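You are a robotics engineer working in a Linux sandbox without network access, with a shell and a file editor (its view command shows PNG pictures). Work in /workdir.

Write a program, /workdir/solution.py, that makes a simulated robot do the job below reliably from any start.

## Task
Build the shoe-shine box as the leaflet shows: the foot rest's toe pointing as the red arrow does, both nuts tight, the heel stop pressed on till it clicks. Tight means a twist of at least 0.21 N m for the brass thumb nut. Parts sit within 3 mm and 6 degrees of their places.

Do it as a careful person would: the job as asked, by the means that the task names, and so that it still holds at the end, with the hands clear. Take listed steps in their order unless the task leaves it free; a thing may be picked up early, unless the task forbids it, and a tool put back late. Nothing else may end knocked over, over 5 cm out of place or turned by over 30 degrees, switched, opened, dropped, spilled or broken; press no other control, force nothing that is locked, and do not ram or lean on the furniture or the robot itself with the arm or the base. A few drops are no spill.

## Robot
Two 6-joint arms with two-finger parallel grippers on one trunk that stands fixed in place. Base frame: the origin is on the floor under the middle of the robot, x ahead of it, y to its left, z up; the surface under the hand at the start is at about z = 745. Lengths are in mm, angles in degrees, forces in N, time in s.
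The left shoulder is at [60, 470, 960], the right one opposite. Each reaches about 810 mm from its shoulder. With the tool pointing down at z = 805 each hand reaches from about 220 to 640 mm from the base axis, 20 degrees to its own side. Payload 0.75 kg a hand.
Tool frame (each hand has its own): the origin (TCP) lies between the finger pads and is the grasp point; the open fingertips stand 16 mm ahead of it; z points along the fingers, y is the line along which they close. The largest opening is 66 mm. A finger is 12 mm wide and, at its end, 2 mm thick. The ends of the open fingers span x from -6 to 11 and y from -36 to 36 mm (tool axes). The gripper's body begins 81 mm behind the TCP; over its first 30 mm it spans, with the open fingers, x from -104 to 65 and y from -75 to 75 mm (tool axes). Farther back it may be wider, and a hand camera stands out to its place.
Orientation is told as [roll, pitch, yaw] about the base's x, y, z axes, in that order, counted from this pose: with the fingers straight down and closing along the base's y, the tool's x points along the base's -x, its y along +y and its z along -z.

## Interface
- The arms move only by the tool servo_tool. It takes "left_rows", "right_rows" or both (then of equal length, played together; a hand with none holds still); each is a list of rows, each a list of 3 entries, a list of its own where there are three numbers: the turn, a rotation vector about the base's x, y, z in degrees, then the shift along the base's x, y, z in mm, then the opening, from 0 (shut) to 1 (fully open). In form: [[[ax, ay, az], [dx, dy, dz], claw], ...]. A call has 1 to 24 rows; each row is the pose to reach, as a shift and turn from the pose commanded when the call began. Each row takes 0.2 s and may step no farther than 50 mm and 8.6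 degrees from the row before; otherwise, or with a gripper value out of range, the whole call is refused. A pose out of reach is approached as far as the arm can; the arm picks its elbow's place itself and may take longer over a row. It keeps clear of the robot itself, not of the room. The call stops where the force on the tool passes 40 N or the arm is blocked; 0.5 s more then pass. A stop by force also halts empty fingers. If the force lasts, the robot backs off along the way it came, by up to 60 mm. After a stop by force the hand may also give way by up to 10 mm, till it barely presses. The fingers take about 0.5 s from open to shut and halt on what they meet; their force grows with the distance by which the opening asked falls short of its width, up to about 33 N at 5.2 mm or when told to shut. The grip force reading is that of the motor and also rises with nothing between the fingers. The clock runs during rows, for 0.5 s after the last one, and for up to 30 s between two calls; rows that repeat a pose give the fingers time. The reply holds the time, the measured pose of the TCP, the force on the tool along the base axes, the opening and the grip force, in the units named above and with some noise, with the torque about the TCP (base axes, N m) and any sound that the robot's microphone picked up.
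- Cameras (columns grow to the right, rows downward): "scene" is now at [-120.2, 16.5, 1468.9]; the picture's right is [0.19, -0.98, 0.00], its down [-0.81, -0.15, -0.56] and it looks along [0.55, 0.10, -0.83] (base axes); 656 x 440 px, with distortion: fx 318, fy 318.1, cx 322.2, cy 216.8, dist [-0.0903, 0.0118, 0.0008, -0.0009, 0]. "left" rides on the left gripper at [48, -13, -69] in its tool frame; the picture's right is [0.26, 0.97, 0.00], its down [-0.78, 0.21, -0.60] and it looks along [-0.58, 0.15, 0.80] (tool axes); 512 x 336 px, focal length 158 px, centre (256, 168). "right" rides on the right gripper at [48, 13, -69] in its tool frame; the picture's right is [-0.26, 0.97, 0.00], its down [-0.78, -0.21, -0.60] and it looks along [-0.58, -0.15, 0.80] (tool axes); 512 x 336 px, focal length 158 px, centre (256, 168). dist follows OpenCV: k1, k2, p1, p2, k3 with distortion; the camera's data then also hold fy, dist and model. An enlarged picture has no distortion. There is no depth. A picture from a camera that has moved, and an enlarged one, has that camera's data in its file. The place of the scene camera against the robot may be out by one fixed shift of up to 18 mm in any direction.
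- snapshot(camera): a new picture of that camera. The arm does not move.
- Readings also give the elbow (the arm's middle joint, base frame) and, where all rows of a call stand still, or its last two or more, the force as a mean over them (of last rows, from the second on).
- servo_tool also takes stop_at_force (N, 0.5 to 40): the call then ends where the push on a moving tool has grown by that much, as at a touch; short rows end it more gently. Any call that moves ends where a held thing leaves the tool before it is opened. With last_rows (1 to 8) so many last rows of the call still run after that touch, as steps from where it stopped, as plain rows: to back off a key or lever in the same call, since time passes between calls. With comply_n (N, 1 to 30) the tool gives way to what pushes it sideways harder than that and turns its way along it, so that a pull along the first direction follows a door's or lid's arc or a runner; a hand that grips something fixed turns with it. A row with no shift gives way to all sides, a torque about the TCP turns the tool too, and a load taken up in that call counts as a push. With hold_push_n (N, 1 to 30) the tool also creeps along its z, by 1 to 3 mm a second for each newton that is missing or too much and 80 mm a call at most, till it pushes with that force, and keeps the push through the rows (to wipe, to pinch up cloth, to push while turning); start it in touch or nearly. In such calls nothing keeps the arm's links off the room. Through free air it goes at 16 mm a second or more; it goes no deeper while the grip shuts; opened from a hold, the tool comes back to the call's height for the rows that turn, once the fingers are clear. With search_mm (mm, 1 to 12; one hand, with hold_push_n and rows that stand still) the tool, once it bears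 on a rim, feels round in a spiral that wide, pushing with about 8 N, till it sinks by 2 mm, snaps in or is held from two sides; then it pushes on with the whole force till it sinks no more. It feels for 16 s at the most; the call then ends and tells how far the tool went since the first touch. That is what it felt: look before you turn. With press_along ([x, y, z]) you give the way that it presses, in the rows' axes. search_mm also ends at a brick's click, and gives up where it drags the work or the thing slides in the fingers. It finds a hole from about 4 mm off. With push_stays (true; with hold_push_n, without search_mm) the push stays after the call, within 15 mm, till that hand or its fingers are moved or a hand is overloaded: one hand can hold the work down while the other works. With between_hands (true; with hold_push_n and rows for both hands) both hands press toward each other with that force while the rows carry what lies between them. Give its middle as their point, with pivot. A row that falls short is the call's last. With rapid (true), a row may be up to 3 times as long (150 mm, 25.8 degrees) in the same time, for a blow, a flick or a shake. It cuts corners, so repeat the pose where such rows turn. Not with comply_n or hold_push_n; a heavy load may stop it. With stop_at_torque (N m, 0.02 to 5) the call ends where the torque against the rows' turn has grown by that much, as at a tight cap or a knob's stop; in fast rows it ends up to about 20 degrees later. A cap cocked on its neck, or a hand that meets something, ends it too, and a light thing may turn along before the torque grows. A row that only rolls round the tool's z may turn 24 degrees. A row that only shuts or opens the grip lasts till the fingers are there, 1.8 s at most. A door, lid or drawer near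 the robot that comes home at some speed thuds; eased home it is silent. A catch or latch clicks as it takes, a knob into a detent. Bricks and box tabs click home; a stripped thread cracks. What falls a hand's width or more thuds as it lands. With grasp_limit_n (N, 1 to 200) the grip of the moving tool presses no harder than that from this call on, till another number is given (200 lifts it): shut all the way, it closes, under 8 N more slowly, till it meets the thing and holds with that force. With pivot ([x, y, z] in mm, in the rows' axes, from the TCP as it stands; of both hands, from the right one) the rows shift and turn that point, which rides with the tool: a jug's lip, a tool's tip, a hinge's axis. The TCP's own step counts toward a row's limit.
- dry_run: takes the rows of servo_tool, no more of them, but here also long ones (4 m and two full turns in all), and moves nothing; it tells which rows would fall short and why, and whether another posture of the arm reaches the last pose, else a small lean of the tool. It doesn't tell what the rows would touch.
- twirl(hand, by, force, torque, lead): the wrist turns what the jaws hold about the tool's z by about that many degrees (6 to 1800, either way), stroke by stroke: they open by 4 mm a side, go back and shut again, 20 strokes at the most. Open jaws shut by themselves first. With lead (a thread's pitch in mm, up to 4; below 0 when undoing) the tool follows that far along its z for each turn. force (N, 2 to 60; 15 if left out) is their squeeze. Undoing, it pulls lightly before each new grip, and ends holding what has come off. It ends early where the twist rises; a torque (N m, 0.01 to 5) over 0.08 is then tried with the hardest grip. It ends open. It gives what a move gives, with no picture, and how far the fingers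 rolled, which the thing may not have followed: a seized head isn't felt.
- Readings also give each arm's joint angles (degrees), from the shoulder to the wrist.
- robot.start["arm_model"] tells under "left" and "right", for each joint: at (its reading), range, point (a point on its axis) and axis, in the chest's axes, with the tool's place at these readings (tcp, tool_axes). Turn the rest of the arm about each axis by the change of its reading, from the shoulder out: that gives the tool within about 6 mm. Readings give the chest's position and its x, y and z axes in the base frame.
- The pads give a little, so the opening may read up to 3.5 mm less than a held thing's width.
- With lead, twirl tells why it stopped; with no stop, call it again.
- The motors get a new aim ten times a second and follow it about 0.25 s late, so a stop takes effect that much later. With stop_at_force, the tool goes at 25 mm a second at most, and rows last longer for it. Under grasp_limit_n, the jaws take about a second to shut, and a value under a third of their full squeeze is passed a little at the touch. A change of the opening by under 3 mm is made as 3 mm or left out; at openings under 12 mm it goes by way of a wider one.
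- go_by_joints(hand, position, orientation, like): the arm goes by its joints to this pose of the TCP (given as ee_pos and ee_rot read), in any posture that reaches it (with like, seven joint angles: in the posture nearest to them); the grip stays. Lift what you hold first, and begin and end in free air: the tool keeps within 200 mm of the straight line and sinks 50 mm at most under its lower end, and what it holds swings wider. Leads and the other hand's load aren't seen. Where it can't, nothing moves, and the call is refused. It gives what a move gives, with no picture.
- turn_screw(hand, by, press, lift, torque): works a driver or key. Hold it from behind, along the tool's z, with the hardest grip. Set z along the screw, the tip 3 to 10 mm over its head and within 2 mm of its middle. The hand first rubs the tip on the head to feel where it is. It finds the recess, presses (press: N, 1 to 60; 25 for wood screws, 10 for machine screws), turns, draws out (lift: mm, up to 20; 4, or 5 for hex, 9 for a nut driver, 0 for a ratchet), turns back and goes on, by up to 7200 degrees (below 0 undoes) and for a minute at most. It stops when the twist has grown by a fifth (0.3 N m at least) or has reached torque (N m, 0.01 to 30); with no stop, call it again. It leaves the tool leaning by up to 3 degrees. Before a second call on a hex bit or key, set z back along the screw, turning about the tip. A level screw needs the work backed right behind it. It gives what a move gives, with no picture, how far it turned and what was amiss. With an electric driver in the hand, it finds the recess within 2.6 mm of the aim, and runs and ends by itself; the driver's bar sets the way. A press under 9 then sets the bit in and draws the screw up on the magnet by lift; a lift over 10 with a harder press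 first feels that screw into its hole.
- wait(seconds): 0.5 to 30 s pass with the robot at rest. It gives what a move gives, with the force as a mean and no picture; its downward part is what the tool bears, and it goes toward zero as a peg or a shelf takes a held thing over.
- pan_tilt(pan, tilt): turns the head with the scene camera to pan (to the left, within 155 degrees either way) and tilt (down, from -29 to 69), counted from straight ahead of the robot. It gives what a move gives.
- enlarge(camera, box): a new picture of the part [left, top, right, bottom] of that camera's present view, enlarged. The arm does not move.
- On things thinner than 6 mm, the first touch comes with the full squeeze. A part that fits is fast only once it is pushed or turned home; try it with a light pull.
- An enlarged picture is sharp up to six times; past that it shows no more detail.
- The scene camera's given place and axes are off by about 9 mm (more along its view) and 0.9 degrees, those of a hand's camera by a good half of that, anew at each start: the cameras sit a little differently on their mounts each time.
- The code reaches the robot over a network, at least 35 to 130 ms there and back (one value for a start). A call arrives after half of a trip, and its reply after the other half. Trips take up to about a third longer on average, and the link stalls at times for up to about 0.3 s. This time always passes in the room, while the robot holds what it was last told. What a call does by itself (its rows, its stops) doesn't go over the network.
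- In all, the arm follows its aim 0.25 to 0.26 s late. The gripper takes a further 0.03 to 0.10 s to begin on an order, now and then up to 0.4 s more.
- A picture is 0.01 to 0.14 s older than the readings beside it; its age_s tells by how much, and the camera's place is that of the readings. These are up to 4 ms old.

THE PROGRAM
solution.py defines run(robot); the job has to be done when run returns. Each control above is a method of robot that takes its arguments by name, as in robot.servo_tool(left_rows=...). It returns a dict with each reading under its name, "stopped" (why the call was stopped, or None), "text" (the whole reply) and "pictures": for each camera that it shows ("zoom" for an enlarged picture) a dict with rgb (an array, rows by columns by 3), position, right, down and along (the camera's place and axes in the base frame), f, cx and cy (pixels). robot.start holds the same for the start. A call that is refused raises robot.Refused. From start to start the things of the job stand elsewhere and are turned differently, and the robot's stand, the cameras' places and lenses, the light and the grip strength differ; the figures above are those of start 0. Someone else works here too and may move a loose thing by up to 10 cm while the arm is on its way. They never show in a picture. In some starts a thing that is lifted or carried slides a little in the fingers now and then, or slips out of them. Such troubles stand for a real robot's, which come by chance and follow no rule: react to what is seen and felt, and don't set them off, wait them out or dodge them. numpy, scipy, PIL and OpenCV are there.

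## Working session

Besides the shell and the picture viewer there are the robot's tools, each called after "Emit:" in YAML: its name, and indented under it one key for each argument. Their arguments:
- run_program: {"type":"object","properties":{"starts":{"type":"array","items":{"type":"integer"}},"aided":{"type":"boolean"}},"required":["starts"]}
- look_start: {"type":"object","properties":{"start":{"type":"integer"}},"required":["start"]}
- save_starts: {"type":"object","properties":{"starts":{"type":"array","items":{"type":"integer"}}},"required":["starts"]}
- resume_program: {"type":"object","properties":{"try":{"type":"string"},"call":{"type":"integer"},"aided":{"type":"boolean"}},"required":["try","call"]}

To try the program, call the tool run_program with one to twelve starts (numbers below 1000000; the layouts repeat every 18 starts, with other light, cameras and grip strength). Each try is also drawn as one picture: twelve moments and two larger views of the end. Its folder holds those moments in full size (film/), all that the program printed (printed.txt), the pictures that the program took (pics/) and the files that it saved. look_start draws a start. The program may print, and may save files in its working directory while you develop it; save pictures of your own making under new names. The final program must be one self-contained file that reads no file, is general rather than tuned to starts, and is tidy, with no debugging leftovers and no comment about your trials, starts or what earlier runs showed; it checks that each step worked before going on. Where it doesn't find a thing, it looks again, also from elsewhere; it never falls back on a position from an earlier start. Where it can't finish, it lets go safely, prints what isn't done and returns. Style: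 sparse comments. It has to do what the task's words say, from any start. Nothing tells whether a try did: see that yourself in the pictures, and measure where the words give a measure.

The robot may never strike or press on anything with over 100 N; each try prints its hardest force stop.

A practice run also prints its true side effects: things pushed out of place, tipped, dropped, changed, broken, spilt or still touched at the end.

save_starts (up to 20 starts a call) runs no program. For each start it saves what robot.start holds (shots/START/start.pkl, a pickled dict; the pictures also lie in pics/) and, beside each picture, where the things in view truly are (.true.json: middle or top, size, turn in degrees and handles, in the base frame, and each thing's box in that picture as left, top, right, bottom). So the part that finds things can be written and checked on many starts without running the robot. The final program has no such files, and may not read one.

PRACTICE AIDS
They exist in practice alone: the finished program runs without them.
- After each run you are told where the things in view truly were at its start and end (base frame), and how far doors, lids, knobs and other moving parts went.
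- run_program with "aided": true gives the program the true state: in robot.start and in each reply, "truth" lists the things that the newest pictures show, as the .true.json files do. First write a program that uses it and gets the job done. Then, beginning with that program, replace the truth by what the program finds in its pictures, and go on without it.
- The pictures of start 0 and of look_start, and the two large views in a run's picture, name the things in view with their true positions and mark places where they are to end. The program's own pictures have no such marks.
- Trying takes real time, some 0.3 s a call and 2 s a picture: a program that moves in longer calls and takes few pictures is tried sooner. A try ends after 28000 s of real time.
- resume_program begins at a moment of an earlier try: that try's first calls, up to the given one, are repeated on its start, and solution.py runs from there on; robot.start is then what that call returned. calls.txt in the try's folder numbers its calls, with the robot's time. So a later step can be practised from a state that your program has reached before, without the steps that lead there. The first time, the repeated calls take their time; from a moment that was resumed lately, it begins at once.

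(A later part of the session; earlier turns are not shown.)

```bash
cd /workdir && cat src/f_plan.py
```

```text
# ---------------------------------------------------------------- planning

Grasp = namedtuple("Grasp", "pose width opening cost fine")
Gate = namedtuple("Gate", "height end give")
Move = namedtuple("Move", "cost arm grasp target")
PAD = np.array([4.0, 0.0, 12.0])
HOVER, SPARE = 9.0, 13.0
WALLS = ("side wall", "end wall", "divider")


class Step:
    """One part's place in the floor's frame.

    A gate is a height at which the part meets its mates, with one of its two ends and how far the mates give.
    """

    def __init__(self, kind, place, turns, *gates, aside=0):
        self.kind, self.poses, self.aside, self.part = kind, [place @ turn for turn in turns], flat(aside, 0), None
        self.gates = [Gate(height, np.array([x, y, 0.0]), give) for height, x, y, give in gates]
        self.side = 1 if kind in WALLS + ("post",) else -1


def leaflet_steps():
    any_turn = [flat(0, 0, 0, a * DEG) for a in range(0, 360, 30)]
    return [[Step("post", flat(112 * a, 66 * b, 4, k * np.pi / 2), [EYE], (14, 0, 0, 0)) for k, (a, b) in enumerate(CORNERS)],
            [Step("side wall", flat(0, 73.5 * s, 18), HALF_TURNS, (84, 104, 0, 1.5)) for s in SIGNS],
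            [Step("end wall", flat(119.5 * s, 0, 18, np.pi / 2), HALF_TURNS, (84, 58, 0, 1.2), aside=11 * s) for s in SIGNS],
            [Step("divider", flat(0, 0, 18, np.pi / 2), HALF_TURNS, (55, 70, 0, 1.2), (18, 73, 0, 0))],
            [Step("rail", flat(112 * s, 0, 102), HALF_TURNS, (40, 0, 0, 0), (12, 0, 66, 0)) for s in SIGNS],
            [Step("bridge", flat(0, 0, 116), HALF_TURNS, (26, 112, 0, 0))],
            [Step("nut", flat(112 * s, 0, 130), any_turn, (12, 0, 0, 0)) for s in SIGNS],
            [Step("pillar", flat(45 * s, 0, 130), any_turn, (11, 0, 0, 0)) for s in SIGNS],
            [Step("foot rest", flat(0, 0, 164), [EYE], (11, 45, 0, 0))],
            [Step("heel stop", flat(-77, 0, 177), HALF_TURNS, (9, 0, 0, 0))]]


def grasps_at(pad, point, azimuth, width, tilts, cost=0.0, fine=True):
    """Tool poses in a part's frame that close along a level line; only `fine` ones are used to fit the part."""
    for tilt, roll in itertools.product(tilts, (0, np.pi)):
        R = rot_z(azimuth * DEG) @ rot_y(tilt * DEG) @ DOWN @ rot_z(roll)
        yield Grasp(pose(point - R @ pad, R), width, min(width + SPARE, 66), cost, fine)


@functools.lru_cache(None)
def grasps(kind):
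    some, many, circle, sides = range(-36, 37, 6), [*range(-110, 111, 10), -55, 55], range(0, 180, 15), range(0, 360, 90)
    sets = {
        "post": [((0, 0, z), a, 28, many, c) for z, c in ((78, 0), (86, 0.3), (58, 0.5)) for a in (0, 90)]
        + [((0, 0, 107), a, 8, (45, 52, 57, 62), 1.5, False) for a in range(0, 360, 10)]
        + [(rot_z((a + off) * DEG) @ (4, 0, z), a + off, 28 + 0.3 * abs(off), (70, 90, 110), 1 + abs(off) / 12, False)
           for z in (22, 32, 58, 78) for a in sides for off in (-22, -12, 12, 22)]
        + [(rot_z(a * DEG) @ (shallow, 0, z), a, 28, range(60, 121, 15), 0.8 + shallow / 10, False)
           for z in (22, 32, 44, 80) for a in sides for shallow in (0, 7)],
        "side wall": [((x * s, 0, 41), 0, 6, some, c) for x, c in ((11, 0), (35, 1.5)) for s in SIGNS],
        "end wall": [((x * s, 0, z), 0, 6, some, (x / 36) ** 2 + (z - 69) / 10) for x in (16, 22, 28, 34) for z in (69, 75) for s in SIGNS],
        "divider": [((x, 0, 42), 0, 6, some, abs(x) / 25) for x in (-25, 0, 25)],
        "rail": [((0, y, 8.5), 90, 28, some, abs(y) / 30, abs(y) < 30) for y in (-68, -45, -20, 0, 20, 45, 68)],
        "bridge": [((x, 0, 8.5), 0, 40, some, abs(x) / 25, abs(x) < 30) for x in (-75, -18, 0, 18, 75)],
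        "foot rest": [((x, 0, 8), 0, 51 + 0.126 * (x + 20), some, abs(x - 5) / 25, abs(x) < 30) for x in (-40, -15, 5, 25)],
        "nut": [((0, 0, 7.5), a, 29, (0,)) for a in circle] + [((0, 0, 10), a, 29, (-35, -25, -15, 15, 25, 35), 0, False) for a in circle],
        "pillar": [((0, 0, 28), a, 28, range(-48, 49, 12)) for a in circle],
        "heel stop": [((0, 0, 10), a, w, tilts, (a == 0) / 3, tilts is not some) for a, w in ((90, 17.8), (0, 37.6)) for tilts in ((0,), some)]}
    model, pad = MODELS[kind], PAD * [kind != "nut", 1, 1]
    return [g for s in sets[kind] for g in grasps_at(pad, *s)
            if gap(BODY, g.pose, model, EYE, 9) > 8 and gap(blind_fingers(round(g.opening)), g.pose, model, EYE, 3) > 2]


def backed(M, distance):
    """The tool drawn upward within the plane of its fingers."""
    return pose(distance * unit(UP - M[2, 1] * M[:3, 1])) @ M


def levelled(R):
    """The nearest turn with one of its axes plumb."""
    k = np.argmax(abs(R[2]))
    axis = R[:, k] * np.sign(R[2, k])
    return rotmat(unit(np.cross(axis, UP)) * acos(axis[2])) @ R


def heading(arm, point):
    return np.arctan2(*(point - arm.shoulder)[1::-1])


def cheapest(moves):
    return sorted((m for m in moves if m.cost < np.inf), key=lambda m: m.cost)


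def effort(arm, M, rise):
    """Strain of working at a tool pose and `rise` above it."""
    if M[2, 2] < -0.25:
        low = arm.ik(M)
        high = None if low is None else arm.ik(raised(M, rise))
        if high is not None:
            return max(arm.strain(low), arm.strain(high))
    return np.inf


def roomy(arm, M, grasp, things, least=2.0):
    """Whether the opened hand can come to this grasp and leave it."""
    postures = (arm.ik(backed(M, d), d > 0) for d in (0, 14, 30, 50))
    return all(q is not None and arm.clearance(q, grasp.opening, things, None, max(least, 0) + 1) > least for q in postures)


def picks(arms, thing, things):
    """The grasps that are in reach and free, the easiest first."""
    others, rise = [t for t in things if t is not thing], 20 if thing.kind in WALLS else 8
    moves = cheapest(Move(g.cost + 0.6 * effort(arm, thing.world @ g.pose, rise), arm, g, None) for arm in arms for g in grasps(thing.kind))
    for narrower, least in ((0, 2), (5, 0.5), (6, -2.5)):
        tight = (m._replace(grasp=m.grasp._replace(opening=m.grasp.opening - narrower)) for m in moves[:260])
        free = [m for m in tight if roomy(m.arm, thing.world @ m.grasp.pose, m.grasp, others, least)]
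        if free:
            break
    return free


def fittings(moves, floor, steps):
    """Each pick carried on to each open place."""
    return cheapest(Move(m.cost + 0.7 * (m.arm.side != step.side) + 1.5 * effort(m.arm, floor @ M @ m.grasp.pose, step.gates[0].height + HOVER),
                         m.arm, m.grasp, (step, M)) for m in moves if m.grasp.fine for step in steps for M in step.poses)


def direct_move(moves, thing, floor, steps, things):
    others = [t for t in things if t is not thing]
    return next((m for m in fittings(moves, floor, steps) if roomy(m.arm, floor @ m.target[1] @ m.grasp.pose, m.grasp, others, 1.0)), None)


def takers(arms, kind, floor, steps, upright):
    """Grasps that lead on from a resting part, with what is then left to do as their cost."""
    ends = fittings([Move(g.cost, arm, g, None) for arm in arms for g in grasps(kind)], floor, steps)
    best = []
    for arm in arms:
        own = cheapest({id(m.grasp): m for m in ends[::-1] if m.arm is arm and (upright or m.grasp.pose[2, 2] > -0.87)}.values())
        best += own[:24] if upright else own[:36]
    worker = next(arm for arm in arms if arm.side == steps[0].side)
    if kind == "post":
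        return best + [Move(3.0, worker, g, None) for g in grasps(kind) if not upright and g.cost == 0 and abs(g.pose[2, 2] + 0.7) < 0.08]
    return best + [Move(2.2 + g.cost, worker, g, None) for g in grasps(kind) if not g.fine][::3]


def free_spots(table, taken):
    """Spots on the bare table, and the room around each."""
    spots = np.array([p for p in itertools.product(range(250, 700, 25), range(-550, 680, 25)) if cv2.pointPolygonTest(table, p, True) > 50])
    for model, M in taken:
        spots = spots[model.distance(apply(inv(M), np.c_[spots, np.full(len(spots), TABLE_Z + 3)])) > 0]
    room = cKDTree(np.vstack([apply(M, model.cloud) for model, M in taken])[:, :2]).query(spots)[0]
    return spots[room > 34], room[room > 34]


def staged_move(arms, moves, thing, floor, steps, things, table, keep_off):
    """One of the picks, carried on to a free spot on the table from which the part is fitted most easily."""
    others, kind, source = [t for t in things if t is not thing], thing.kind, thing.world
    taken = [(t.model, t.world) for t in others] + [(MODELS["floor"], M) for M in keep_off]
    rests = [np.eye(3)] + [levelled(source[:3, :3])] * int(source[2, 2] < 0.9)
    moves = moves[:8] + moves[8::len(moves) // (8 if len(rests) == 1 else 40) + 1]
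    spots, room = free_spots(table, taken)
    if not moves or not len(spots):
        return None
    giver = norm(spots - moves[0].arm.shoulder[:2], axis=1)
    taker = norm(spots - next(arm for arm in arms if arm.side == steps[0].side).shoulder[:2], axis=1)
    away, roominess = norm(spots - source[:2, 3], axis=1), np.minimum(room, 60 + thing.model.radius / 2)
    ranks = [abs(taker - 450) / 4 + away / 10, abs(giver - 590) / 2 + away / 20, np.maximum(np.maximum(giver, taker), 550) / 2 + away / 4]
    chosen, options = [], []
    for n, rank in enumerate(ranks):
        for k in np.argsort(rank - roominess):
            if len(chosen) < 6 * (n + 1) and all(norm(spots[k] - spots[j]) > 40 for j in chosen):
                chosen.append(k)
    for rest in rests:
        later = takers(arms, kind, floor, steps, rest is rests[0])
        for k, yaw in itertools.product(chosen, range(0, 360, 15 if kind not in ROUND else 45)):
            M = rest_on(kind, rot_z(yaw * DEG) @ rest, *spots[k])
            if room[k] > thing.model.radius + 18 or all(gap(thing.model, M, model, W, 19) > 18 for model, W in taken):
                puts = cheapest(m._replace(cost=m.cost + 0.6 * effort(m.arm, M @ m.grasp.pose, 8)) for m in moves)[:2]
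                takes = puts and cheapest(m._replace(cost=m.cost + 0.6 * effort(m.arm, M @ m.grasp.pose, 8)) for m in later)[:3]
                crowding = (max(90 - room[k], 0) / 60) ** 2 + away[k] / 1000
                options += [(a.cost + b.cost + crowding, M, (a, b)) for a in puts for b in takes]
                options += [(a.cost + 8 + taker[k] / 200 + crowding, M, (a,)) for a in puts[:1]]
    for cost, M, pair in sorted(options, key=lambda o: o[0]):
        if all(roomy(m.arm, M @ m.grasp.pose, m.grasp, others) for m in pair):
            return Move(cost, pair[0].arm, pair[0].grasp, M)
    return None


def rake_move(arms, thing, things):
    """A stroke of the shut fingers that draws a low part nearer: the grasp is its first pose, the target its last."""
    others, model, strokes = [t for t in things if t is not thing], thing.model, []
    longest = np.eye(3)[np.argmax(model.high - model.low)] * (model.high - model.low).max()
    for arm, share, swing in itertools.product(arms, (-0.42, 0.42), (0, -30, 30)):
        point = apply(thing.world, model.centre + share * longest) * [1, 1, 0] + (TABLE_Z + 7) * UP
        out = rot_z(heading(arm, point) + swing * DEG)[:, 0]
        crossed = [t for t in others if gap(model, pose(-50 * out) @ thing.world, t.model, t.world, 3) < 2]
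        for tilt, behind in itertools.product(range(0, 48, 3), range(20, 60, 2)):
            turns = [rot_z(heading(arm, point)) @ rot_y(-a * DEG) @ DOWN for a in (tilt, 0.75 * tilt)]
            A, B = (pose(point + d * out - R @ TIP, R) for d, R in zip((behind, -65), turns))
            postures = [arm.ik(M) for M in (A, raised(A, 20), blend(A, B, 0.5), B)]
            if all(q is not None for q in postures) and gap(blind_fingers(0), A, model, thing.world) > 5 - tilt / 6 and all(
                    arm.clearance(q, 0, others, None, 2) > 1 for q in postures):
                cost = arm.strain(postures[0]) + abs(swing) / 30 + sum(1 if t.model.radius < 30 else 9 for t in crossed)
                strokes.append(Move(cost, arm, Grasp(inv(thing.world) @ A, 0, 0, 0, False), inv(thing.world) @ B))
                break
    return min(strokes, key=lambda m: m.cost, default=None)


def rod_grasp(arm, floor, end, tilt, swing, roll):
    p = apply(floor, (112 * end, 0, 118))
    R = rot_z(heading(arm, p) + swing * DEG) @ rot_y(-tilt * DEG) @ DOWN @ rot_z(roll * DEG)
    return pose(p - R @ PAD, R)


def rod_holds(arms, poses, ends, fitted):
    """A hold on its rod for each arm that lasts through these poses of the floor, with the postures."""
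    ranked = []
    for arm, end in zip(arms, ends):
        holds = [(end, *h) for h in itertools.product(range(0, 60, 6), (0, -25, 25, -70, 70), (0, 180))]
        costs = [max(effort(arm, rod_grasp(arm, M, *h), 15) for M in (poses[0], poses[len(poses) // 2], poses[-1])) for h in holds]
        ranked.append([(c, h) for c, h in sorted(zip(costs, holds))[:30] if c < 4.5 and all(
            gap(blind_fingers(26), inv(M) @ rod_grasp(arm, M, *h), t.model, t.local, 4) > 3 for t in fitted for M in (poses[0], poses[-1]))][:12])
    for (_, left), (_, right) in sorted(itertools.product(*ranked), key=lambda pair: pair[0][0] + pair[1][0]):
        postures = [[arm.ik(rod_grasp(arm, M, *h)) for arm, h in zip(arms, (left, right))] for M in poses]
        if all(q is not None for qs in postures for q in qs) and all(
                gap(*a, *b, 21) > 20 for qs in postures[::2] for a in arms[0].shape(qs[0], 66)[:3] for b in arms[1].shape(qs[1], 66)[:3]):
            return (left, right), postures
    return None


def stretch(arm, floor):
    """How far the arm has to reach to the farthest wall."""
    return norm(apply(floor, [(119, 0, 0), (-119, 0, 0), (0, 73, 0), (0, -73, 0)])[:, :2] - arm.shoulder[:2], axis=1).max()


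def floor_move(arms, worker, floor, things):
    """How to carry the floor by its rods to where the worker reaches it well: legs of (poses, holds), and what is in the way."""
    fixed = [t for t in things if t.kind in ("rack", "leaflet")]
    parts = [t for t in things if t.parent is None and t is not floor and t not in fixed]
    model, start = floor.model, floor.world
    before = {t: gap(model, start, t.model, t.world, 15) for t in fixed + parts}

    def touched(poses, among, margin):
        return [t for t in among if before[t] < 2 and t in parts
                or any(gap(model, M, t.model, t.world, 15) < min(margin, before[t] - 1.5) for M in poses)]

    sites = []
    for x, y, turn, way in itertools.product(range(302, 440, 12), range(0, 190, 10), (0, -8, 8, -15, 15, -22, 22), SIGNS):
        M = flat(x, y * worker.side, TABLE_Z, (90 * way + turn) * DEG)
        swing, far = abs(wrap(yaw_of(M) - yaw_of(start))), stretch(worker, M)
        if apply(M, model.body)[:, 0].min() > 198 and swing < 115 * DEG and far < 604:
            sites.append(((max(far - 532, 0) / 25) ** 2 + x / 50 + y / 150 + (turn / 12) ** 2 + swing, M))
    sites = itertools.islice(((c, M) for c, M in sorted(sites, key=lambda s: s[0])
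                              if all(gap(model, M, t.model, t.world, 12) > 11 for t in fixed)), 12)
    ways = []
    for cost, M in sites:
        for dx, dy, share in [(0, 0, 0.5)] + list(itertools.product((-50, 0, -115), (-60, -120, 0), (0, 0.5, 1))):
            via = pose((start[:3, 3] + M[:3, 3]) / 2 + (dx, dy, 0), blend(start, M, share)[:3, :3])
            poses = [blend(A, B, k / 8) for A, B in ((start, via), (via, M)) for k in range(1, 9)]
            if min(apply(P, model.body)[:, 0].min() for P in poses) > 196 and not touched(poses, fixed, 10):
                in_way = touched(poses[1::2], parts, 14)
                ways.append((cost + len(in_way) + np.hypot(dx, dy) / 200 + abs(share - 0.5) / 2, [start] + poses))
                if not in_way or len(ways) % 4 == 0:
                    break
    for _, poses in sorted(ways, key=lambda w: w[0]):
        ends = [np.sign(poses[-1][1, 0]) * arm.side for arm in arms]
        for cuts in ((0, 16), (0, 8, 16), (0, 3, 9, 16)):
            legs = [(poses[a:b + 1], rod_holds(arms, poses[a:b + 1], ends, family(floor, things)[1:])) for a, b in zip(cuts, cuts[1:])]
            if all(holds for _, holds in legs):
                brushed = [t for t in parts if any(arm.clearance(q, 40, [t], None, 13) < 12
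                                                   for _, holds in legs for qs in holds[1][::2] for arm, q in zip(arms, qs))]
                return [(leg, holds[0]) for leg, holds in legs], list(dict.fromkeys(touched(poses, parts, 14) + brushed))
    return None
```

```bash
cd /workdir && cat src/g_sight.py
```

```text
# ---------------------------------------------------------------- knowing where things are

OFFSET_SPREAD = np.array([0.9, 0.5, 0.7, 2.3, 1.6, 2.2]) * DEG
TOOL_SPREAD = spread(1.5, 0.4)


def around(point, radius, height=0.0):
    return np.asarray(point) + np.array([(a * radius, b * radius, z) for a, b in CORNERS for z in (0, height)])


def outline(thing, margin=0.0):
    return apply(thing.world, box(*zip(thing.model.low - margin, thing.model.high + margin), 0)[0])


def shift_between(A, B, model):
    return norm(apply(A, model.body) - apply(B, model.body), axis=1).max()


class Bench(Rig):
    """The robot with its knowledge of the table."""

    def __init__(self, robot):
        super().__init__(robot)
        self.floor, self.leaflet, self.rack = (Frame(EYE, kind=k) for k in ("floor", "leaflet", "rack"))
        self.things, self.lost, self.table = [], [], None

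    def present(self):
        return [t for t in self.things if not set(t.chain()) & set(self.lost)]

    def obstacles(self, arm):
        return [t for t in self.present() if t is not arm.held] + self.other(arm).solids()

    def travel(self, arm, M, alone=True):
        """Goes to a pose by a free way; when working alone, the other arm makes room if it has to."""
        goal, other = arm.ik(M, True), self.other(arm)
        if goal is None:
            raise Setback("the %s arm doesn't reach" % arm.name)
        path = arm.route(goal, self.obstacles(arm))
        if alone and (path is None or min(gap(*a, *b, 46) for a in arm.shape(goal, 66) for b in other.shape(other.q, 66)) < 45):
            self.park(other)
            path = arm.route(goal, self.obstacles(arm))
        self.follow(arm, path)
        arm.bias = EYE
        arm.read(self.reply)

    def park(self, arm):
        M = pose((200, 700 * arm.side, 1060), rot_z(59 * DEG * arm.side) @ DOWN)
        if norm(arm.tool.world[:3, 3] - M[:3, 3]) > 60:
            self.travel(arm, M, False)

    def sweep_both(self, x, y, z, yaw):
        goals = [arm.ik(pose((x, y * arm.side, z), rot_z(yaw * DEG * arm.side) @ DOWN)) for arm in self.arms]
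        n = max(len(arm.sweep(arm.q, q)) for arm, q in zip(self.arms, goals))
        starts = [arm.reading for arm in self.arms]
        self.send({arm: arm.aims(np.linspace(arm.q, q, n + 1)[1:]) for arm, q in zip(self.arms, goals)})
        for arm, start in zip(self.arms, starts):
            arm.learn(start)

    @staticmethod
    def overlook(arm, point, distance, pitch, swing=0, roll=0, off=17):
        """A tool pose whose camera sees the point from this far, `pitch` degrees off the plumb."""
        R = rot_z(heading(arm, point) + swing * DEG) @ rot_y(-pitch * DEG) @ DOWN @ rot_z(roll * DEG) @ rot_y(off * DEG)
        return pose(point - R @ (arm.mount[:3, 3] + distance * rot_y(-off * DEG)[:, 2]), R)

    def viewpoints(self, arm, point, distance, lowest):
        """Free poses above `lowest` that show the point, the steepest first."""
        obstacles = self.obstacles(arm)
        for pitch, farther in itertools.product(range(10, 75, 10), (1, 1.25)):
            M = self.overlook(arm, point, distance * farther, pitch)
            q = arm.ik(M)
            if q is not None and M[2, 3] > lowest and q[2] > 22 * DEG and arm.clearance(q, 66, obstacles) > 25:
                yield M

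    def calibrate_mounts(self):
        """Places each hand camera against its own fingers."""
        self.sweep_both(280, 520, 1020, -20)
        cameras, pairs = {arm: Frame(arm.mount, arm.tool) for arm in self.arms}, {arm: [] for arm in self.arms}
        for opening in (26, 46, 66):
            for arm in self.arms:
                arm.opening = opening
            self.send({arm: [arm.aim] * 3 for arm in self.arms})
            for arm in self.arms:
                picture = self.enlarge(arm.name, np.array([[96, 90], [416, 300]]), HAND_SIZE)
                pairs[arm].append((View(picture, cameras[arm]), Frame(EYE, arm.tool, fingers(arm.width, FINGER))))
        for arm, camera in cameras.items():
            fit(pairs[arm], {camera: spread(3.5, 0.6)}, reach=50, rounds=(14,))
            fit(pairs[arm], {camera: spread(2, 0.3)}, reach=14)
            arm.mount = camera.local

    def table_view(self):
        boxes = [box(x, y, (TABLE_Z, 830), 0)[0] for x in ((230, 540), (500, 860)) for y in ((-600, -170), (-200, 250), (220, 680))]
        return self.scene_view(mosaic([self.scene_picture(b) for b in boxes]))

    def first_survey(self):
        self.sweep_both(200, 700, 1060, 59)
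        self.robot.pan_tilt(pan=0, tilt=48)
        self.lens = self.robot.snapshot(camera="scene")["pictures"]["scene"]
        axes = Rotation.from_matrix(np.c_[self.lens["right"], self.lens["down"], self.lens["along"]]).as_matrix()
        self.head.local = pose(self.lens["position"], axes)
        view, floor, leaflet, rack = self.table_view(), self.floor, self.leaflet, self.rack
        view.cloth = self.cloth = cloth_hue(view)
        floor.local = next(Survey(view).poses(floor, [], 1), None)
        if floor.local is None:
            raise Setback("the floor of the box is not in sight")
        fit([(view, floor)], {self.head: spread((9, 9, 14), 0.7), floor: loose(floor, 6, 4)}, [], 25, (8, 5, 4))
        floor.local = floor.local @ HALF_TURNS[arrow_end(floor, [view])]
        survey = Survey(view)
        leaflet.local = survey.leaflet()
        fit([(view, leaflet)], {leaflet: loose(leaflet, 12, 1.5)}, [], 30, (6,))
        self.things = [floor, leaflet, rack] + [Frame(flat(x, 0, 6, np.pi / 2), rack, kind=kind) for x, kind in RACK_SLOTS]
        self.lost = locate([rack], self.things, [survey])
        known = self.present()
        fit([(view, t) for t in known], {self.head: spread(3, 0.3), **{t: loose(t, 2, 1) for t in known if not t.parent}}, known)
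        parts = [Frame(EYE, kind=kind) for kind, count in KIT.items() for _ in range(count)]
        self.things += parts
        self.table = survey.table
        self.lost = locate(self.lost + parts, self.things, [Survey(view, self.table)])

    def floor_sightings(self, arm):
        """Views of the floor from unlike postures, each with the joint readings."""
        centre, sightings = apply(self.floor.world, (0, 0, 18)), []
        for swing, roll, pitch in ((0, 0, 35), (-25, 60, 50), (25, 130, 25), (0, 0, 60), (25, -60, 45), (-25, -130, 30)):
            for more, distance in itertools.product((0, 8, -8, 16, 24), (340, 300, 400)):
                M = self.overlook(arm, centre, distance, pitch + more, swing, roll)
                q = arm.ik(M)
                if q is not None and arm.strain(q) < 2.5 and M[2, 3] > 950 and arm.clearance(q, 66, self.obstacles(arm), None, 60) > 55:
                    self.follow(arm, arm.sweep(arm.q, q))
                    view = self.hand_view(arm, around(centre, 180))
                    view.frame.parent = view.blockers[0].parent = Frame(arm.tool.world)
                    sightings.append((arm, arm.reading, view))
                    break
        self.follow(arm, arm.sweep(arm.q, arm.ik(pose((200, 700 * arm.side, 1060), rot_z(59 * DEG * arm.side) @ DOWN))))
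        arm.cloth = np.median([cloth_hue(view) for _, _, view in sightings], axis=0)
        return sightings

    def calibrate_joints(self):
        """Finds the joint offsets with which both arms see the floor in one place, and moves the survey there."""
        floor, things = self.floor, self.present()
        sightings = [s for arm in self.arms for s in self.floor_sightings(arm)]
        for doubt, reach in ((1, 45), (0.3, 16), (0.1, None)):
            seen = []
            for arm, reading, view in sightings:
                tool, J = view.frame.parent, arm.jacobian(reading) * OFFSET_SPREAD
                tool.local, view.cloth = arm.fk(reading + arm.offsets), arm.cloth
                cov = doubt ** 2 * (J @ J.T + np.diag(spread(6, 0.5) ** 2)) + np.diag(TOOL_SPREAD ** 2)
                if fit([(view, floor)], {tool: cov}, things, reach, (8, 5))[0][0].share() > 0.4:
                    seen.append((arm, reading, tool.local))
            if min(sum(s[0] is arm for s in seen) for arm in self.arms) < 2:
                raise Setback("the hand cameras don't find the floor of the box")

            def misses(x):
                offsets = {arm: x[6 * k:6 * k + 6] * OFFSET_SPREAD for k, arm in enumerate(self.arms)}
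                G = floor.world @ flat(10 * x[12], 10 * x[13], 0, x[14] * DEG) @ inv(floor.world)
                r = [untwist(inv(arm.fk(reading + offsets[arm])) @ G @ M) / spread(0.9, 0.25) for arm, reading, M in seen]
                return np.concatenate([x] + [v / (1 + v @ v / 25) ** 0.25 for v in r]), offsets, G

            _, offsets, G = misses(least_squares(lambda x: misses(x)[0], np.zeros(15)).x)
            for frame in [self.head] + [t for t in self.things if not t.parent]:
                frame.local = G @ frame.local
            self.table = (self.table @ G[:2, :2].T + G[:2, 3]).astype(np.float32)
            for arm in self.arms:
                arm.offsets = offsets[arm]
                arm.read(self.reply)

    def prepare(self):
        for arm in self.arms:
            self.reset(arm, arm.q)
        self.calibrate_mounts()
        self.first_survey()
        self.calibrate_joints()
        self.search()

    def resurvey(self):
        """Checks the things on the table against a new view from above, and looks for those that are gone."""
        for arm in self.arms:
            self.park(arm)
        view = self.table_view()
        for thing in [t for t in self.present() if t.parent is None and t is not self.leaflet]:
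            before = thing.local
            if colour_share(view, thing, self.present())[1] > 0.35:
                if judge(thing, self.present(), [view], 8) < 0.4:
                    self.lost.append(thing)
                if shift_between(before, thing.local, thing.model) < 5:
                    thing.local = before
        if self.lost:
            self.lost = locate(self.lost, self.things, [Survey(view, self.table)])
        self.search()

    def search(self):
        """Looks over the table with the hand cameras until nothing is lost."""
        points = [np.array([x, y, TABLE_Z]) for x in (310, 520, 730) for y in range(-450, 700, 220)]
        while self.lost and points:
            last = (self.rack if self.lost[0].local is EYE else self.lost[0]).world[:3, 3]
            point = points.pop(np.argmin(norm(points - last, axis=1)))
            arm = self.arms[int(point[1] < 0)]
            M = None if arm.held else next(self.viewpoints(arm, point, 320, 930), None)
            if M is not None:
                self.travel(arm, M)
                self.lost = locate(self.lost, self.things, [Survey(self.hand_view(arm, around(point, 160, 80)), self.table)])

    def sight(self, arm, views, subjects, free, reach=None):
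        """Fits the free frames and the arm's tool to the subjects in the views; returns how well each subject fits."""
        things = self.present()
        subjects = [t for t in things if set(subjects) & set(t.chain())]
        arm.tool.local = arm.fk(arm.q)
        free = {arm.tool: TOOL_SPREAD, **free, **{v.frame.chain()[-1]: spread(1, 0.15) for v in views if v.frame.parent is not arm.tool}}
        edges, _ = fit([(v, t) for v in views for t in subjects], free, things, reach)
        arm.bias = inv(arm.fk(arm.q)) @ arm.tool.local
        return {t: sum(e.support() for e in edges if e.thing is t) / max(sum(e.count for e in edges if e.thing is t), 12) for t in subjects}

    def turn_post(self, post, view):
        """Gives the post the quarter turn, and a lying one the end for end, in which its edges are seen."""
        start, trials = post.local, []
        flips = [EYE] + [pose((0, 0, 112), rot_x(np.pi))] * int(post.world[2, 2] < 0.7)
        for flip, turn in itertools.product(flips, QUARTER_TURNS):
            post.local = start @ flip @ turn
            edges = Edges(view, post, self.present(), 4, 3000)
            trials.append((edges.support(2) - 0.4 * edges.count, post.local))
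        post.local = max(trials, key=lambda t: t[0])[1]

    def inspect(self, arm, thing):
        """Refits a resting thing from the hand camera; tells whether it is still about where it was."""
        base, before = thing.parent or thing, thing.world
        view = self.hand_view(arm, outline(thing, 14))
        distance = norm(view.frame.world[:3, 3] - apply(before, thing.model.centre))
        score = judge(base, self.present(), [view], int(min(9 * view.f / distance, 45)))
        if thing.kind == "post":
            self.turn_post(thing, view)
            score = judge(base, self.present(), [view], 10)
        if score > 0.5:
            free = {base: loose(base, 3, 3, *leeway(base))}
            if thing is not base:
                free[thing] = spread((6, 0.4, 0.1), (1.5, 0.1, 0.4)) if base is self.rack else spread(1.5, 2)
            if self.sight(arm, [view], [base], free, 10)[thing] > 0.3:
                return shift_between(before, thing.world, thing.model) < 9
            thing.attach(None)
            base = thing
        view = self.hand_view(arm, around(before[:3, 3], 130 + base.model.radius, 60))
        self.lost = self.lost + locate([base], self.present(), [Survey(view, self.table)])
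        if base in self.lost:
            raise Setback("the %s is not where it was" % base.kind)
        return False
```

```bash
cd /workdir && cat src/h_work.py
```

```text
# ---------------------------------------------------------------- handling

IN_HAND = spread((1.5, 0.5, 1.5), (1, 2, 1))


def about(thing, point, sigmas):
    """Covariance, in a held thing's axes, of a doubt that is given in the tool's axes at a point of the tool."""
    M = inv(thing.local)
    R, c = M[:3, :3], apply(M, point)
    J = np.block([[R, np.cross(np.eye(3), c) @ R], [np.zeros((3, 3)), R]])
    return J @ np.diag(sigmas ** 2) @ J.T


def askew(end, a, b):
    """The pose that moves the points `end` and `-end` by a and b."""
    return pose((a + b) / 2, rotmat(np.cross(end, a - b) / (2 * end @ end + 1e-9)))


class Shop(Bench):

    def look_pose(self, arm, G):
        """A pose over a grasp from which the camera sees past the fingers."""
        obstacles = self.obstacles(arm)
        for more, ease in itertools.product((0, 20, 45, 80), (0, 0.25, 0.5)):
            R = rotmat(ease * unit(np.cross(G[:3, 2], -UP)) * acos(-G[2, 2])) @ G[:3, :3]
            M = pose(apply(G, PAD) - R @ (24, 0, 62) + more * UP, R)
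            q = arm.ik(M, True)
            if q is not None and arm.clearance(q, arm.opening, obstacles, None, 13) > 12:
                return M
        return raised(G, 110)

    def approach(self, arm, thing, grasp):
        """Brings the open fingers over the thing; False if a close look shows that it lies otherwise."""
        arm.opening = grasp.opening
        self.travel(arm, self.look_pose(arm, thing.world @ grasp.pose))
        return self.inspect(arm, thing)

    def reach_down(self, arm, G):
        above = [arm.ik(backed(G, d) @ inv(arm.bias), True) for d in (45, 30, 16)]
        self.follow(arm, None if above[0] is None else arm.sweep(arm.q, above[0], 20) + above[1:])
        self.settle(arm, backed(G, 16), within=2.5)
        self.straight(arm, G, 6)
        self.settle(arm, G, within=2)

    def back_off(self, *arms):
        paths = {arm: [arm.q] for arm in arms}
        for arm, distance in itertools.product(arms, (1, 8, 18, 30, 45)):
            q = arm.ik(backed(arm.fk(arm.q), distance), True)
            paths[arm].append(paths[arm][-1] if q is None else q)
        self.send({arm: arm.aims(path[1:]) for arm, path in paths.items()})

    def pick(self, arm, thing, grasp):
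        self.reach_down(arm, thing.world @ grasp.pose)
        self.grip(arm, 0)
        if not grasp.width - 5 - 5 * (not grasp.fine) * (grasp.width > 28) < arm.width < grasp.width + 4:
            self.grip(arm, grasp.opening)
            self.back_off(arm)
            raise Setback("the fingers missed the %s" % thing.kind)
        self.relax(arm)
        self.hold(arm, thing, grasp)
        height = 30 if thing.kind in WALLS else 20
        self.follow(arm, [arm.ik(raised(arm.fk(arm.q), h), True) for h in np.r_[1, 4:height:6, height]], False)
        self.check_hold(arm)

    def hold(self, arm, thing, grasp):
        """The fingers square and centre what they take."""
        arm.held, arm.held_width, arm.grasp, arm.origin, arm.tries = thing, arm.width, grasp, (thing.parent, thing.local), 0
        thing.attach(arm.tool)
        if grasp.fine:
            miss = untwist(pose(-PAD) @ thing.local @ grasp.pose @ pose(PAD)) * [1, 0, 1, 0, 1, 0]
            thing.local = pose(PAD) @ twist(miss) @ pose(-PAD) @ inv(grasp.pose)

    def check_hold(self, arm):
        thing = arm.held
        if not arm.gripping:
            raise Setback("the %s slipped out" % thing.kind)
        view, before = self.hand_view(arm, outline(thing, 8)), thing.local
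        for scale, reach in ((1, 12), (3, 36), (6, 60)):
            doubt = IN_HAND * [scale, 1, scale, 1, scale, 1] if arm.grasp.fine else IN_HAND * scale
            edges, _ = fit([(view, thing)], {thing: about(thing, PAD, doubt)}, self.present(), reach)
            if edges[0].share() > 0.5:
                return
            thing.local = before

    def let_go(self, arm, parent=None):
        self.relax(arm)
        arm.held.attach(parent)
        arm.held = None
        self.grip(arm, arm.held_width + arm.grasp.opening - arm.grasp.width)
        self.back_off(arm)

    def put(self, arm, M):
        """Sets the held thing down at this pose."""
        thing = arm.held
        self.travel(arm, raised(M, 14) @ inv(thing.local))
        self.check_hold(arm)
        self.straight(arm, raised(M, 5) @ inv(thing.local), 6)
        self.straight(arm, raised(M, -5) @ inv(thing.local), 2.5, False)
        self.let_go(arm)
        thing.local = rest_on(thing.kind, levelled(thing.world[:3, :3]), *apply(thing.world, thing.model.centre)[:2])

    def rake(self, thing, stroke):
        arm = stroke.arm
        if self.approach(arm, thing, stroke.grasp):
            self.reach_down(arm, thing.world @ stroke.grasp.pose)
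            self.straight(arm, thing.world @ stroke.target, 6, False)
            self.back_off(arm)
            self.lost.append(thing)
            self.resurvey()

    def recover(self):
        """Frees the hands after a setback and finds out anew where things are."""
        for arm in self.arms:
            thing = arm.held
            if thing:
                self.grip(arm, 0)
            if thing and not arm.gripping:
                self.let_go(arm)
                fell_at, (thing.parent, thing.local) = thing.world, arm.origin
                if norm(fell_at[:3, 3] - thing.world[:3, 3]) > 60:
                    thing.parent, thing.local = None, fell_at
                    self.lost.append(thing)
        self.resurvey()

    def stand_by(self, arm, busy):
        """Sets the idle hand where its camera sees the box from the side, clear of the other arm's posture `busy`."""
        centre, things = apply(self.floor.world, (0, 0, 110)), self.present() + self.other(arm).solids(busy)
        for distance, pitch, swing in ((470, 62, -14), (420, 58, -14), (360, 52, -14), (300, 45, -25), (300, 45, -50), (280, 40, 0)):
            M = self.overlook(arm, centre, distance, pitch, swing * arm.side, 0, 2)
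            q = arm.ik(M)
            if q is not None and arm.strain(q) < 4 and arm.clearance(q, 66, things, None, 56) > 55:
                if abs(q - arm.q).max() > 4 * DEG:
                    self.travel(arm, M)
                    self.relax(arm)
                return
        self.park(arm)

    def work_views(self, arm, thing, M):
        """Pictures from all three cameras of where a part meets its mates."""
        model, things = thing.model, self.present()
        zone = np.vstack([apply(M, box(*zip(model.low - 22, np.minimum(model.high, (999, 999, 40)) + 12), 0)[0]), around(M[:3, 3], 60, -30)])
        views = [self.hand_view(arm, np.vstack([zone, outline(thing, 5)])), self.hand_view(self.other(arm), zone),
                 self.scene_view(self.scene_picture(zone), Frame(self.head.world))]
        still = [t for t in family(self.floor, things) if t is not thing]
        for view, frame in ((views[1], self.other(arm).tool), (views[2], views[2].frame)):
            fit([(view, t) for t in still], {frame: spread(2, 0.25)}, things, 24, (5,))
        return views

    def align(self, arm, goal):
        """Looks at the held part and the box together; returns how high the part's higher end is above its goal."""
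        thing, floor = arm.held, self.floor
        views = self.work_views(arm, thing, floor.world @ goal)
        self.sight(arm, views, [thing, floor], {thing: about(thing, PAD, IN_HAND), floor: loose(floor, 2, 0.7, 0.05, 0.02)}, 16)
        return self.height(thing, goal)

    def misses(self, thing, goal, points):
        return apply(inv(self.floor.world @ goal) @ thing.world, points) - points

    def height(self, thing, goal):
        return self.misses(thing, goal, thing.model.body * [1, 1, 0])[:, 2].max()

    def holding_at(self, arm, M):
        """The tool pose that holds the part at a pose in the floor's frame."""
        return self.floor.world @ M @ inv(arm.held.local)

    def thread_in(self, arm, M, gate):
        """Lowers the held part past a gate, one end after the other, trying round the place where it is seen."""
        goal, trim, pushes = raised(M, gate.height), np.zeros(3), 0
        for attempt in range(14):
            ends = self.misses(arm.held, goal, np.array([gate.end, -gate.end]))
            if ends[:, 2].max() < -2.2:
                return
            k = ends[:, 2].argmin()
            low, high, end = ends[k], ends[1 - k], gate.end * (1 - 2 * k)
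            along, lead = unit(end), min(0.11 * norm(end), 8) * (gate.give > 0)
            if attempt:
                trim = np.clip(trim - 0.4 * (high - aimed) * [1, 1, 0] - 0.4 * trim, -2.5, 2.5)
            aimed = trim + rot_z(2.4 * attempt)[:, 0] * min(0.5 * attempt ** 0.5, 1.6)
            sideways, push = aimed - along * (aimed @ along), along * gate.give * min(1 + 0.4 * pushes, 2.2)
            if low[2] < -1.8:
                pushes += 1
                keys = [(5, push - 4.5 * UP, push + sideways + 4 * UP), (14, push - 6 * UP, push + sideways - 6 * UP)]
            elif lead:
                back = sideways - along * gate.give
                keys = [(4, back + 4 * UP, back + (4 + lead) * UP), (11, back - 4 * UP, back + (lead - 4) * UP),
                        (3, push - 4.5 * UP, push + sideways + 2 * UP), (10, push - 6 * UP, push + sideways - 6 * UP)]
            else:
                keys = [(4, aimed + 4 * UP, aimed + 4 * UP), (15, aimed - 6 * UP, aimed - 6 * UP)]
            way = [np.array([low, high])]
            for rows, *key in keys + [(5, *keys[-1][1:])]:
                way += list(np.linspace(way[-1], key, rows + 1)[1:])
            self.shake(arm, [self.holding_at(arm, goal @ askew(end, *pair)) for pair in way[1:]], 1 + 0.06 * attempt)
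            self.align(arm, goal)
        if self.height(arm.held, goal) > -2:
            raise Setback("the %s doesn't go in" % arm.held.kind)

    def seat(self, arm, M):
        self.straight(arm, self.holding_at(arm, raised(M, -3)), 4, False)
        for attempt in range(5):
            height = self.align(arm, M)
            if height < 1.5:
                return
            heights = np.r_[np.linspace(max(height - 4, -3), -3 - attempt, 10), [-3 - attempt] * 6]
            self.shake(arm, [self.holding_at(arm, raised(M, h)) for h in heights])

    def insert(self, arm, step, M):
        thing, floor, top = arm.held, self.floor, step.gates[0].height
        hover = self.holding_at(arm, step.aside @ raised(M, top + HOVER))
        self.stand_by(self.other(arm), arm.ik(hover, True))
        self.travel(arm, hover)
        self.check_hold(arm)
        self.align(arm, raised(M, top))
        if step.aside[0, 3]:
            self.straight(arm, self.holding_at(arm, raised(M, top + 7)), 3)
        self.checkpoint((step, M))
        if thing.kind == "nut":
            return self.tighten(arm, step, M)
        if thing.kind == "heel stop":
            return self.press_heel(arm, step, M)
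        for gate in step.gates:
            if self.height(thing, M) > gate.height + 16:
                self.straight(arm, self.holding_at(arm, raised(M, gate.height + 6)), 4, False)
                self.align(arm, raised(M, gate.height))
            self.thread_in(arm, M, gate)
        self.seat(arm, M)
        self.let_go(arm, floor)
        self.verify(arm, thing, step, M)

    def tighten(self, arm, step, M):
        nut, goal = arm.held, raised(M, 12)
        self.shake(arm, [self.holding_at(arm, raised(goal, h)) for h in np.r_[6, 4, np.linspace(3, -5, 16), [-5] * 5]])
        self.align(arm, goal)
        for _ in range(2):
            self.take(self.robot.twirl(hand=arm.name, by=1080, force=15, torque=0.3, lead=1.5))
            print(self.reply["text"].split("\n")[-1])
            self.align(arm, goal)
        nut.attach(self.floor)
        arm.held, arm.opening = None, arm.width
        self.reset(arm, arm.ik(raised(arm.fk(arm.q), 40), True))
        self.verify(arm, nut, step, M)
        step.part = nut

    def press_heel(self, arm, step, M):
        heel, goal = arm.held, raised(M, 9)
        self.shake(arm, [self.holding_at(arm, raised(goal, h)) for h in np.r_[6, 4, np.linspace(3, -6, 16), [-6] * 5]])
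        self.align(arm, goal)
        for h in (-3, -8, -13):
            self.straight(arm, self.holding_at(arm, raised(M, h)), 1.5, False)
            if self.align(arm, M) < 1:
                break
        self.let_go(arm, self.floor)
        self.verify(arm, heel, step, M)
        step.part = heel

    def checkpoint(self, extra=None):
        pass

    def verify(self, arm, thing, step, M):
        """Ticks the step off if the part is seen in its place."""
        floor = self.floor
        views = self.work_views(arm, thing, floor.world @ M)
        if thing.kind == "post":
            self.turn_post(thing, views[0])
        shares = self.sight(arm, views, [floor], {thing: spread(1.5, 2), floor: loose(floor, 2, 0.7, 0.05, 0.02)}, 14)
        miss = untwist(inv(M) @ thing.local) * [1, 1, 1, 1, 1, thing.kind not in ROUND]
        if shares[thing] > 0.25 and norm(miss[:3]) < 2.7 and norm(miss[3:]) < 5.5 * DEG:
            step.part, thing.local = thing, M

    def carry(self, poses, holds):
        """Both hands lift the floor by its rods and take it through the poses."""
        floor, holds = self.floor, dict(zip(self.arms, holds))
        for arm, hold in holds.items():
            arm.opening = 26
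            self.travel(arm, self.look_pose(arm, rod_grasp(arm, floor.world, *hold)), arm is self.arms[0])
            self.watch_floor(arm, hold[0], 2, 0.7, 16)
            self.reach_down(arm, rod_grasp(arm, floor.world, *hold))
        poses = [floor.world] + poses[1:]
        way = [raised(poses[0], h) for h in (1, 5, 10, 15)]
        for A, B in zip(poses, poses[1:]):
            n = int(shift_between(A, B, floor.model) / 14) + 1
            way += [raised(blend(A, B, (k + 1) / n), 15) for k in range(n)]
        paths = {arm: [arm.ik(rod_grasp(arm, M, *hold) @ inv(arm.bias), True) for M in way] for arm, hold in holds.items()}
        try:
            for arm in self.arms:
                arm.opening = 0
            self.send({arm: [arm.aim] * 3 for arm in self.arms})
            if not all(1.5 < arm.width < 9 and all(q is not None for q in paths[arm]) for arm in self.arms):
                raise Setback("the hands can't carry the box")
            for part in (slice(4), slice(4, None)):
                self.send({arm: arm.aims(path[part]) for arm, path in paths.items()})
        finally:
            k = np.argmin(sum(norm(np.array([arm.q + 9 if q is None else q for q in path]) - arm.q, axis=1) for arm, path in paths.items()))
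            floor.local = raised(way[k], TABLE_Z - way[k][2, 3])
            heights = np.linspace(way[k][2, 3] - TABLE_Z, -1, 6)
            self.send({arm: arm.aims([arm.ik(rod_grasp(arm, raised(floor.world, h), *hold) @ inv(arm.bias), True) for h in heights])
                       for arm, hold in holds.items()})
            for arm in self.arms:
                arm.opening = 26
            self.send({arm: [arm.aim_for(arm.q, 0)] * 3 for arm in self.arms})
            self.back_off(*self.arms)
        for arm, hold in holds.items():
            self.watch_floor(arm, hold[0], 5, 2, 25)

    def watch_floor(self, arm, end, shift, turn, reach):
        floor = self.floor
        view = self.hand_view(arm, around(apply(floor.world, (70 * end, 0, 18)), 105, 110))
        if self.sight(arm, [view], [floor], {floor: loose(floor, shift, turn, 0.05, 0.02)}, reach)[floor] < 0.35:
            raise Setback("the box is not where it was")
```

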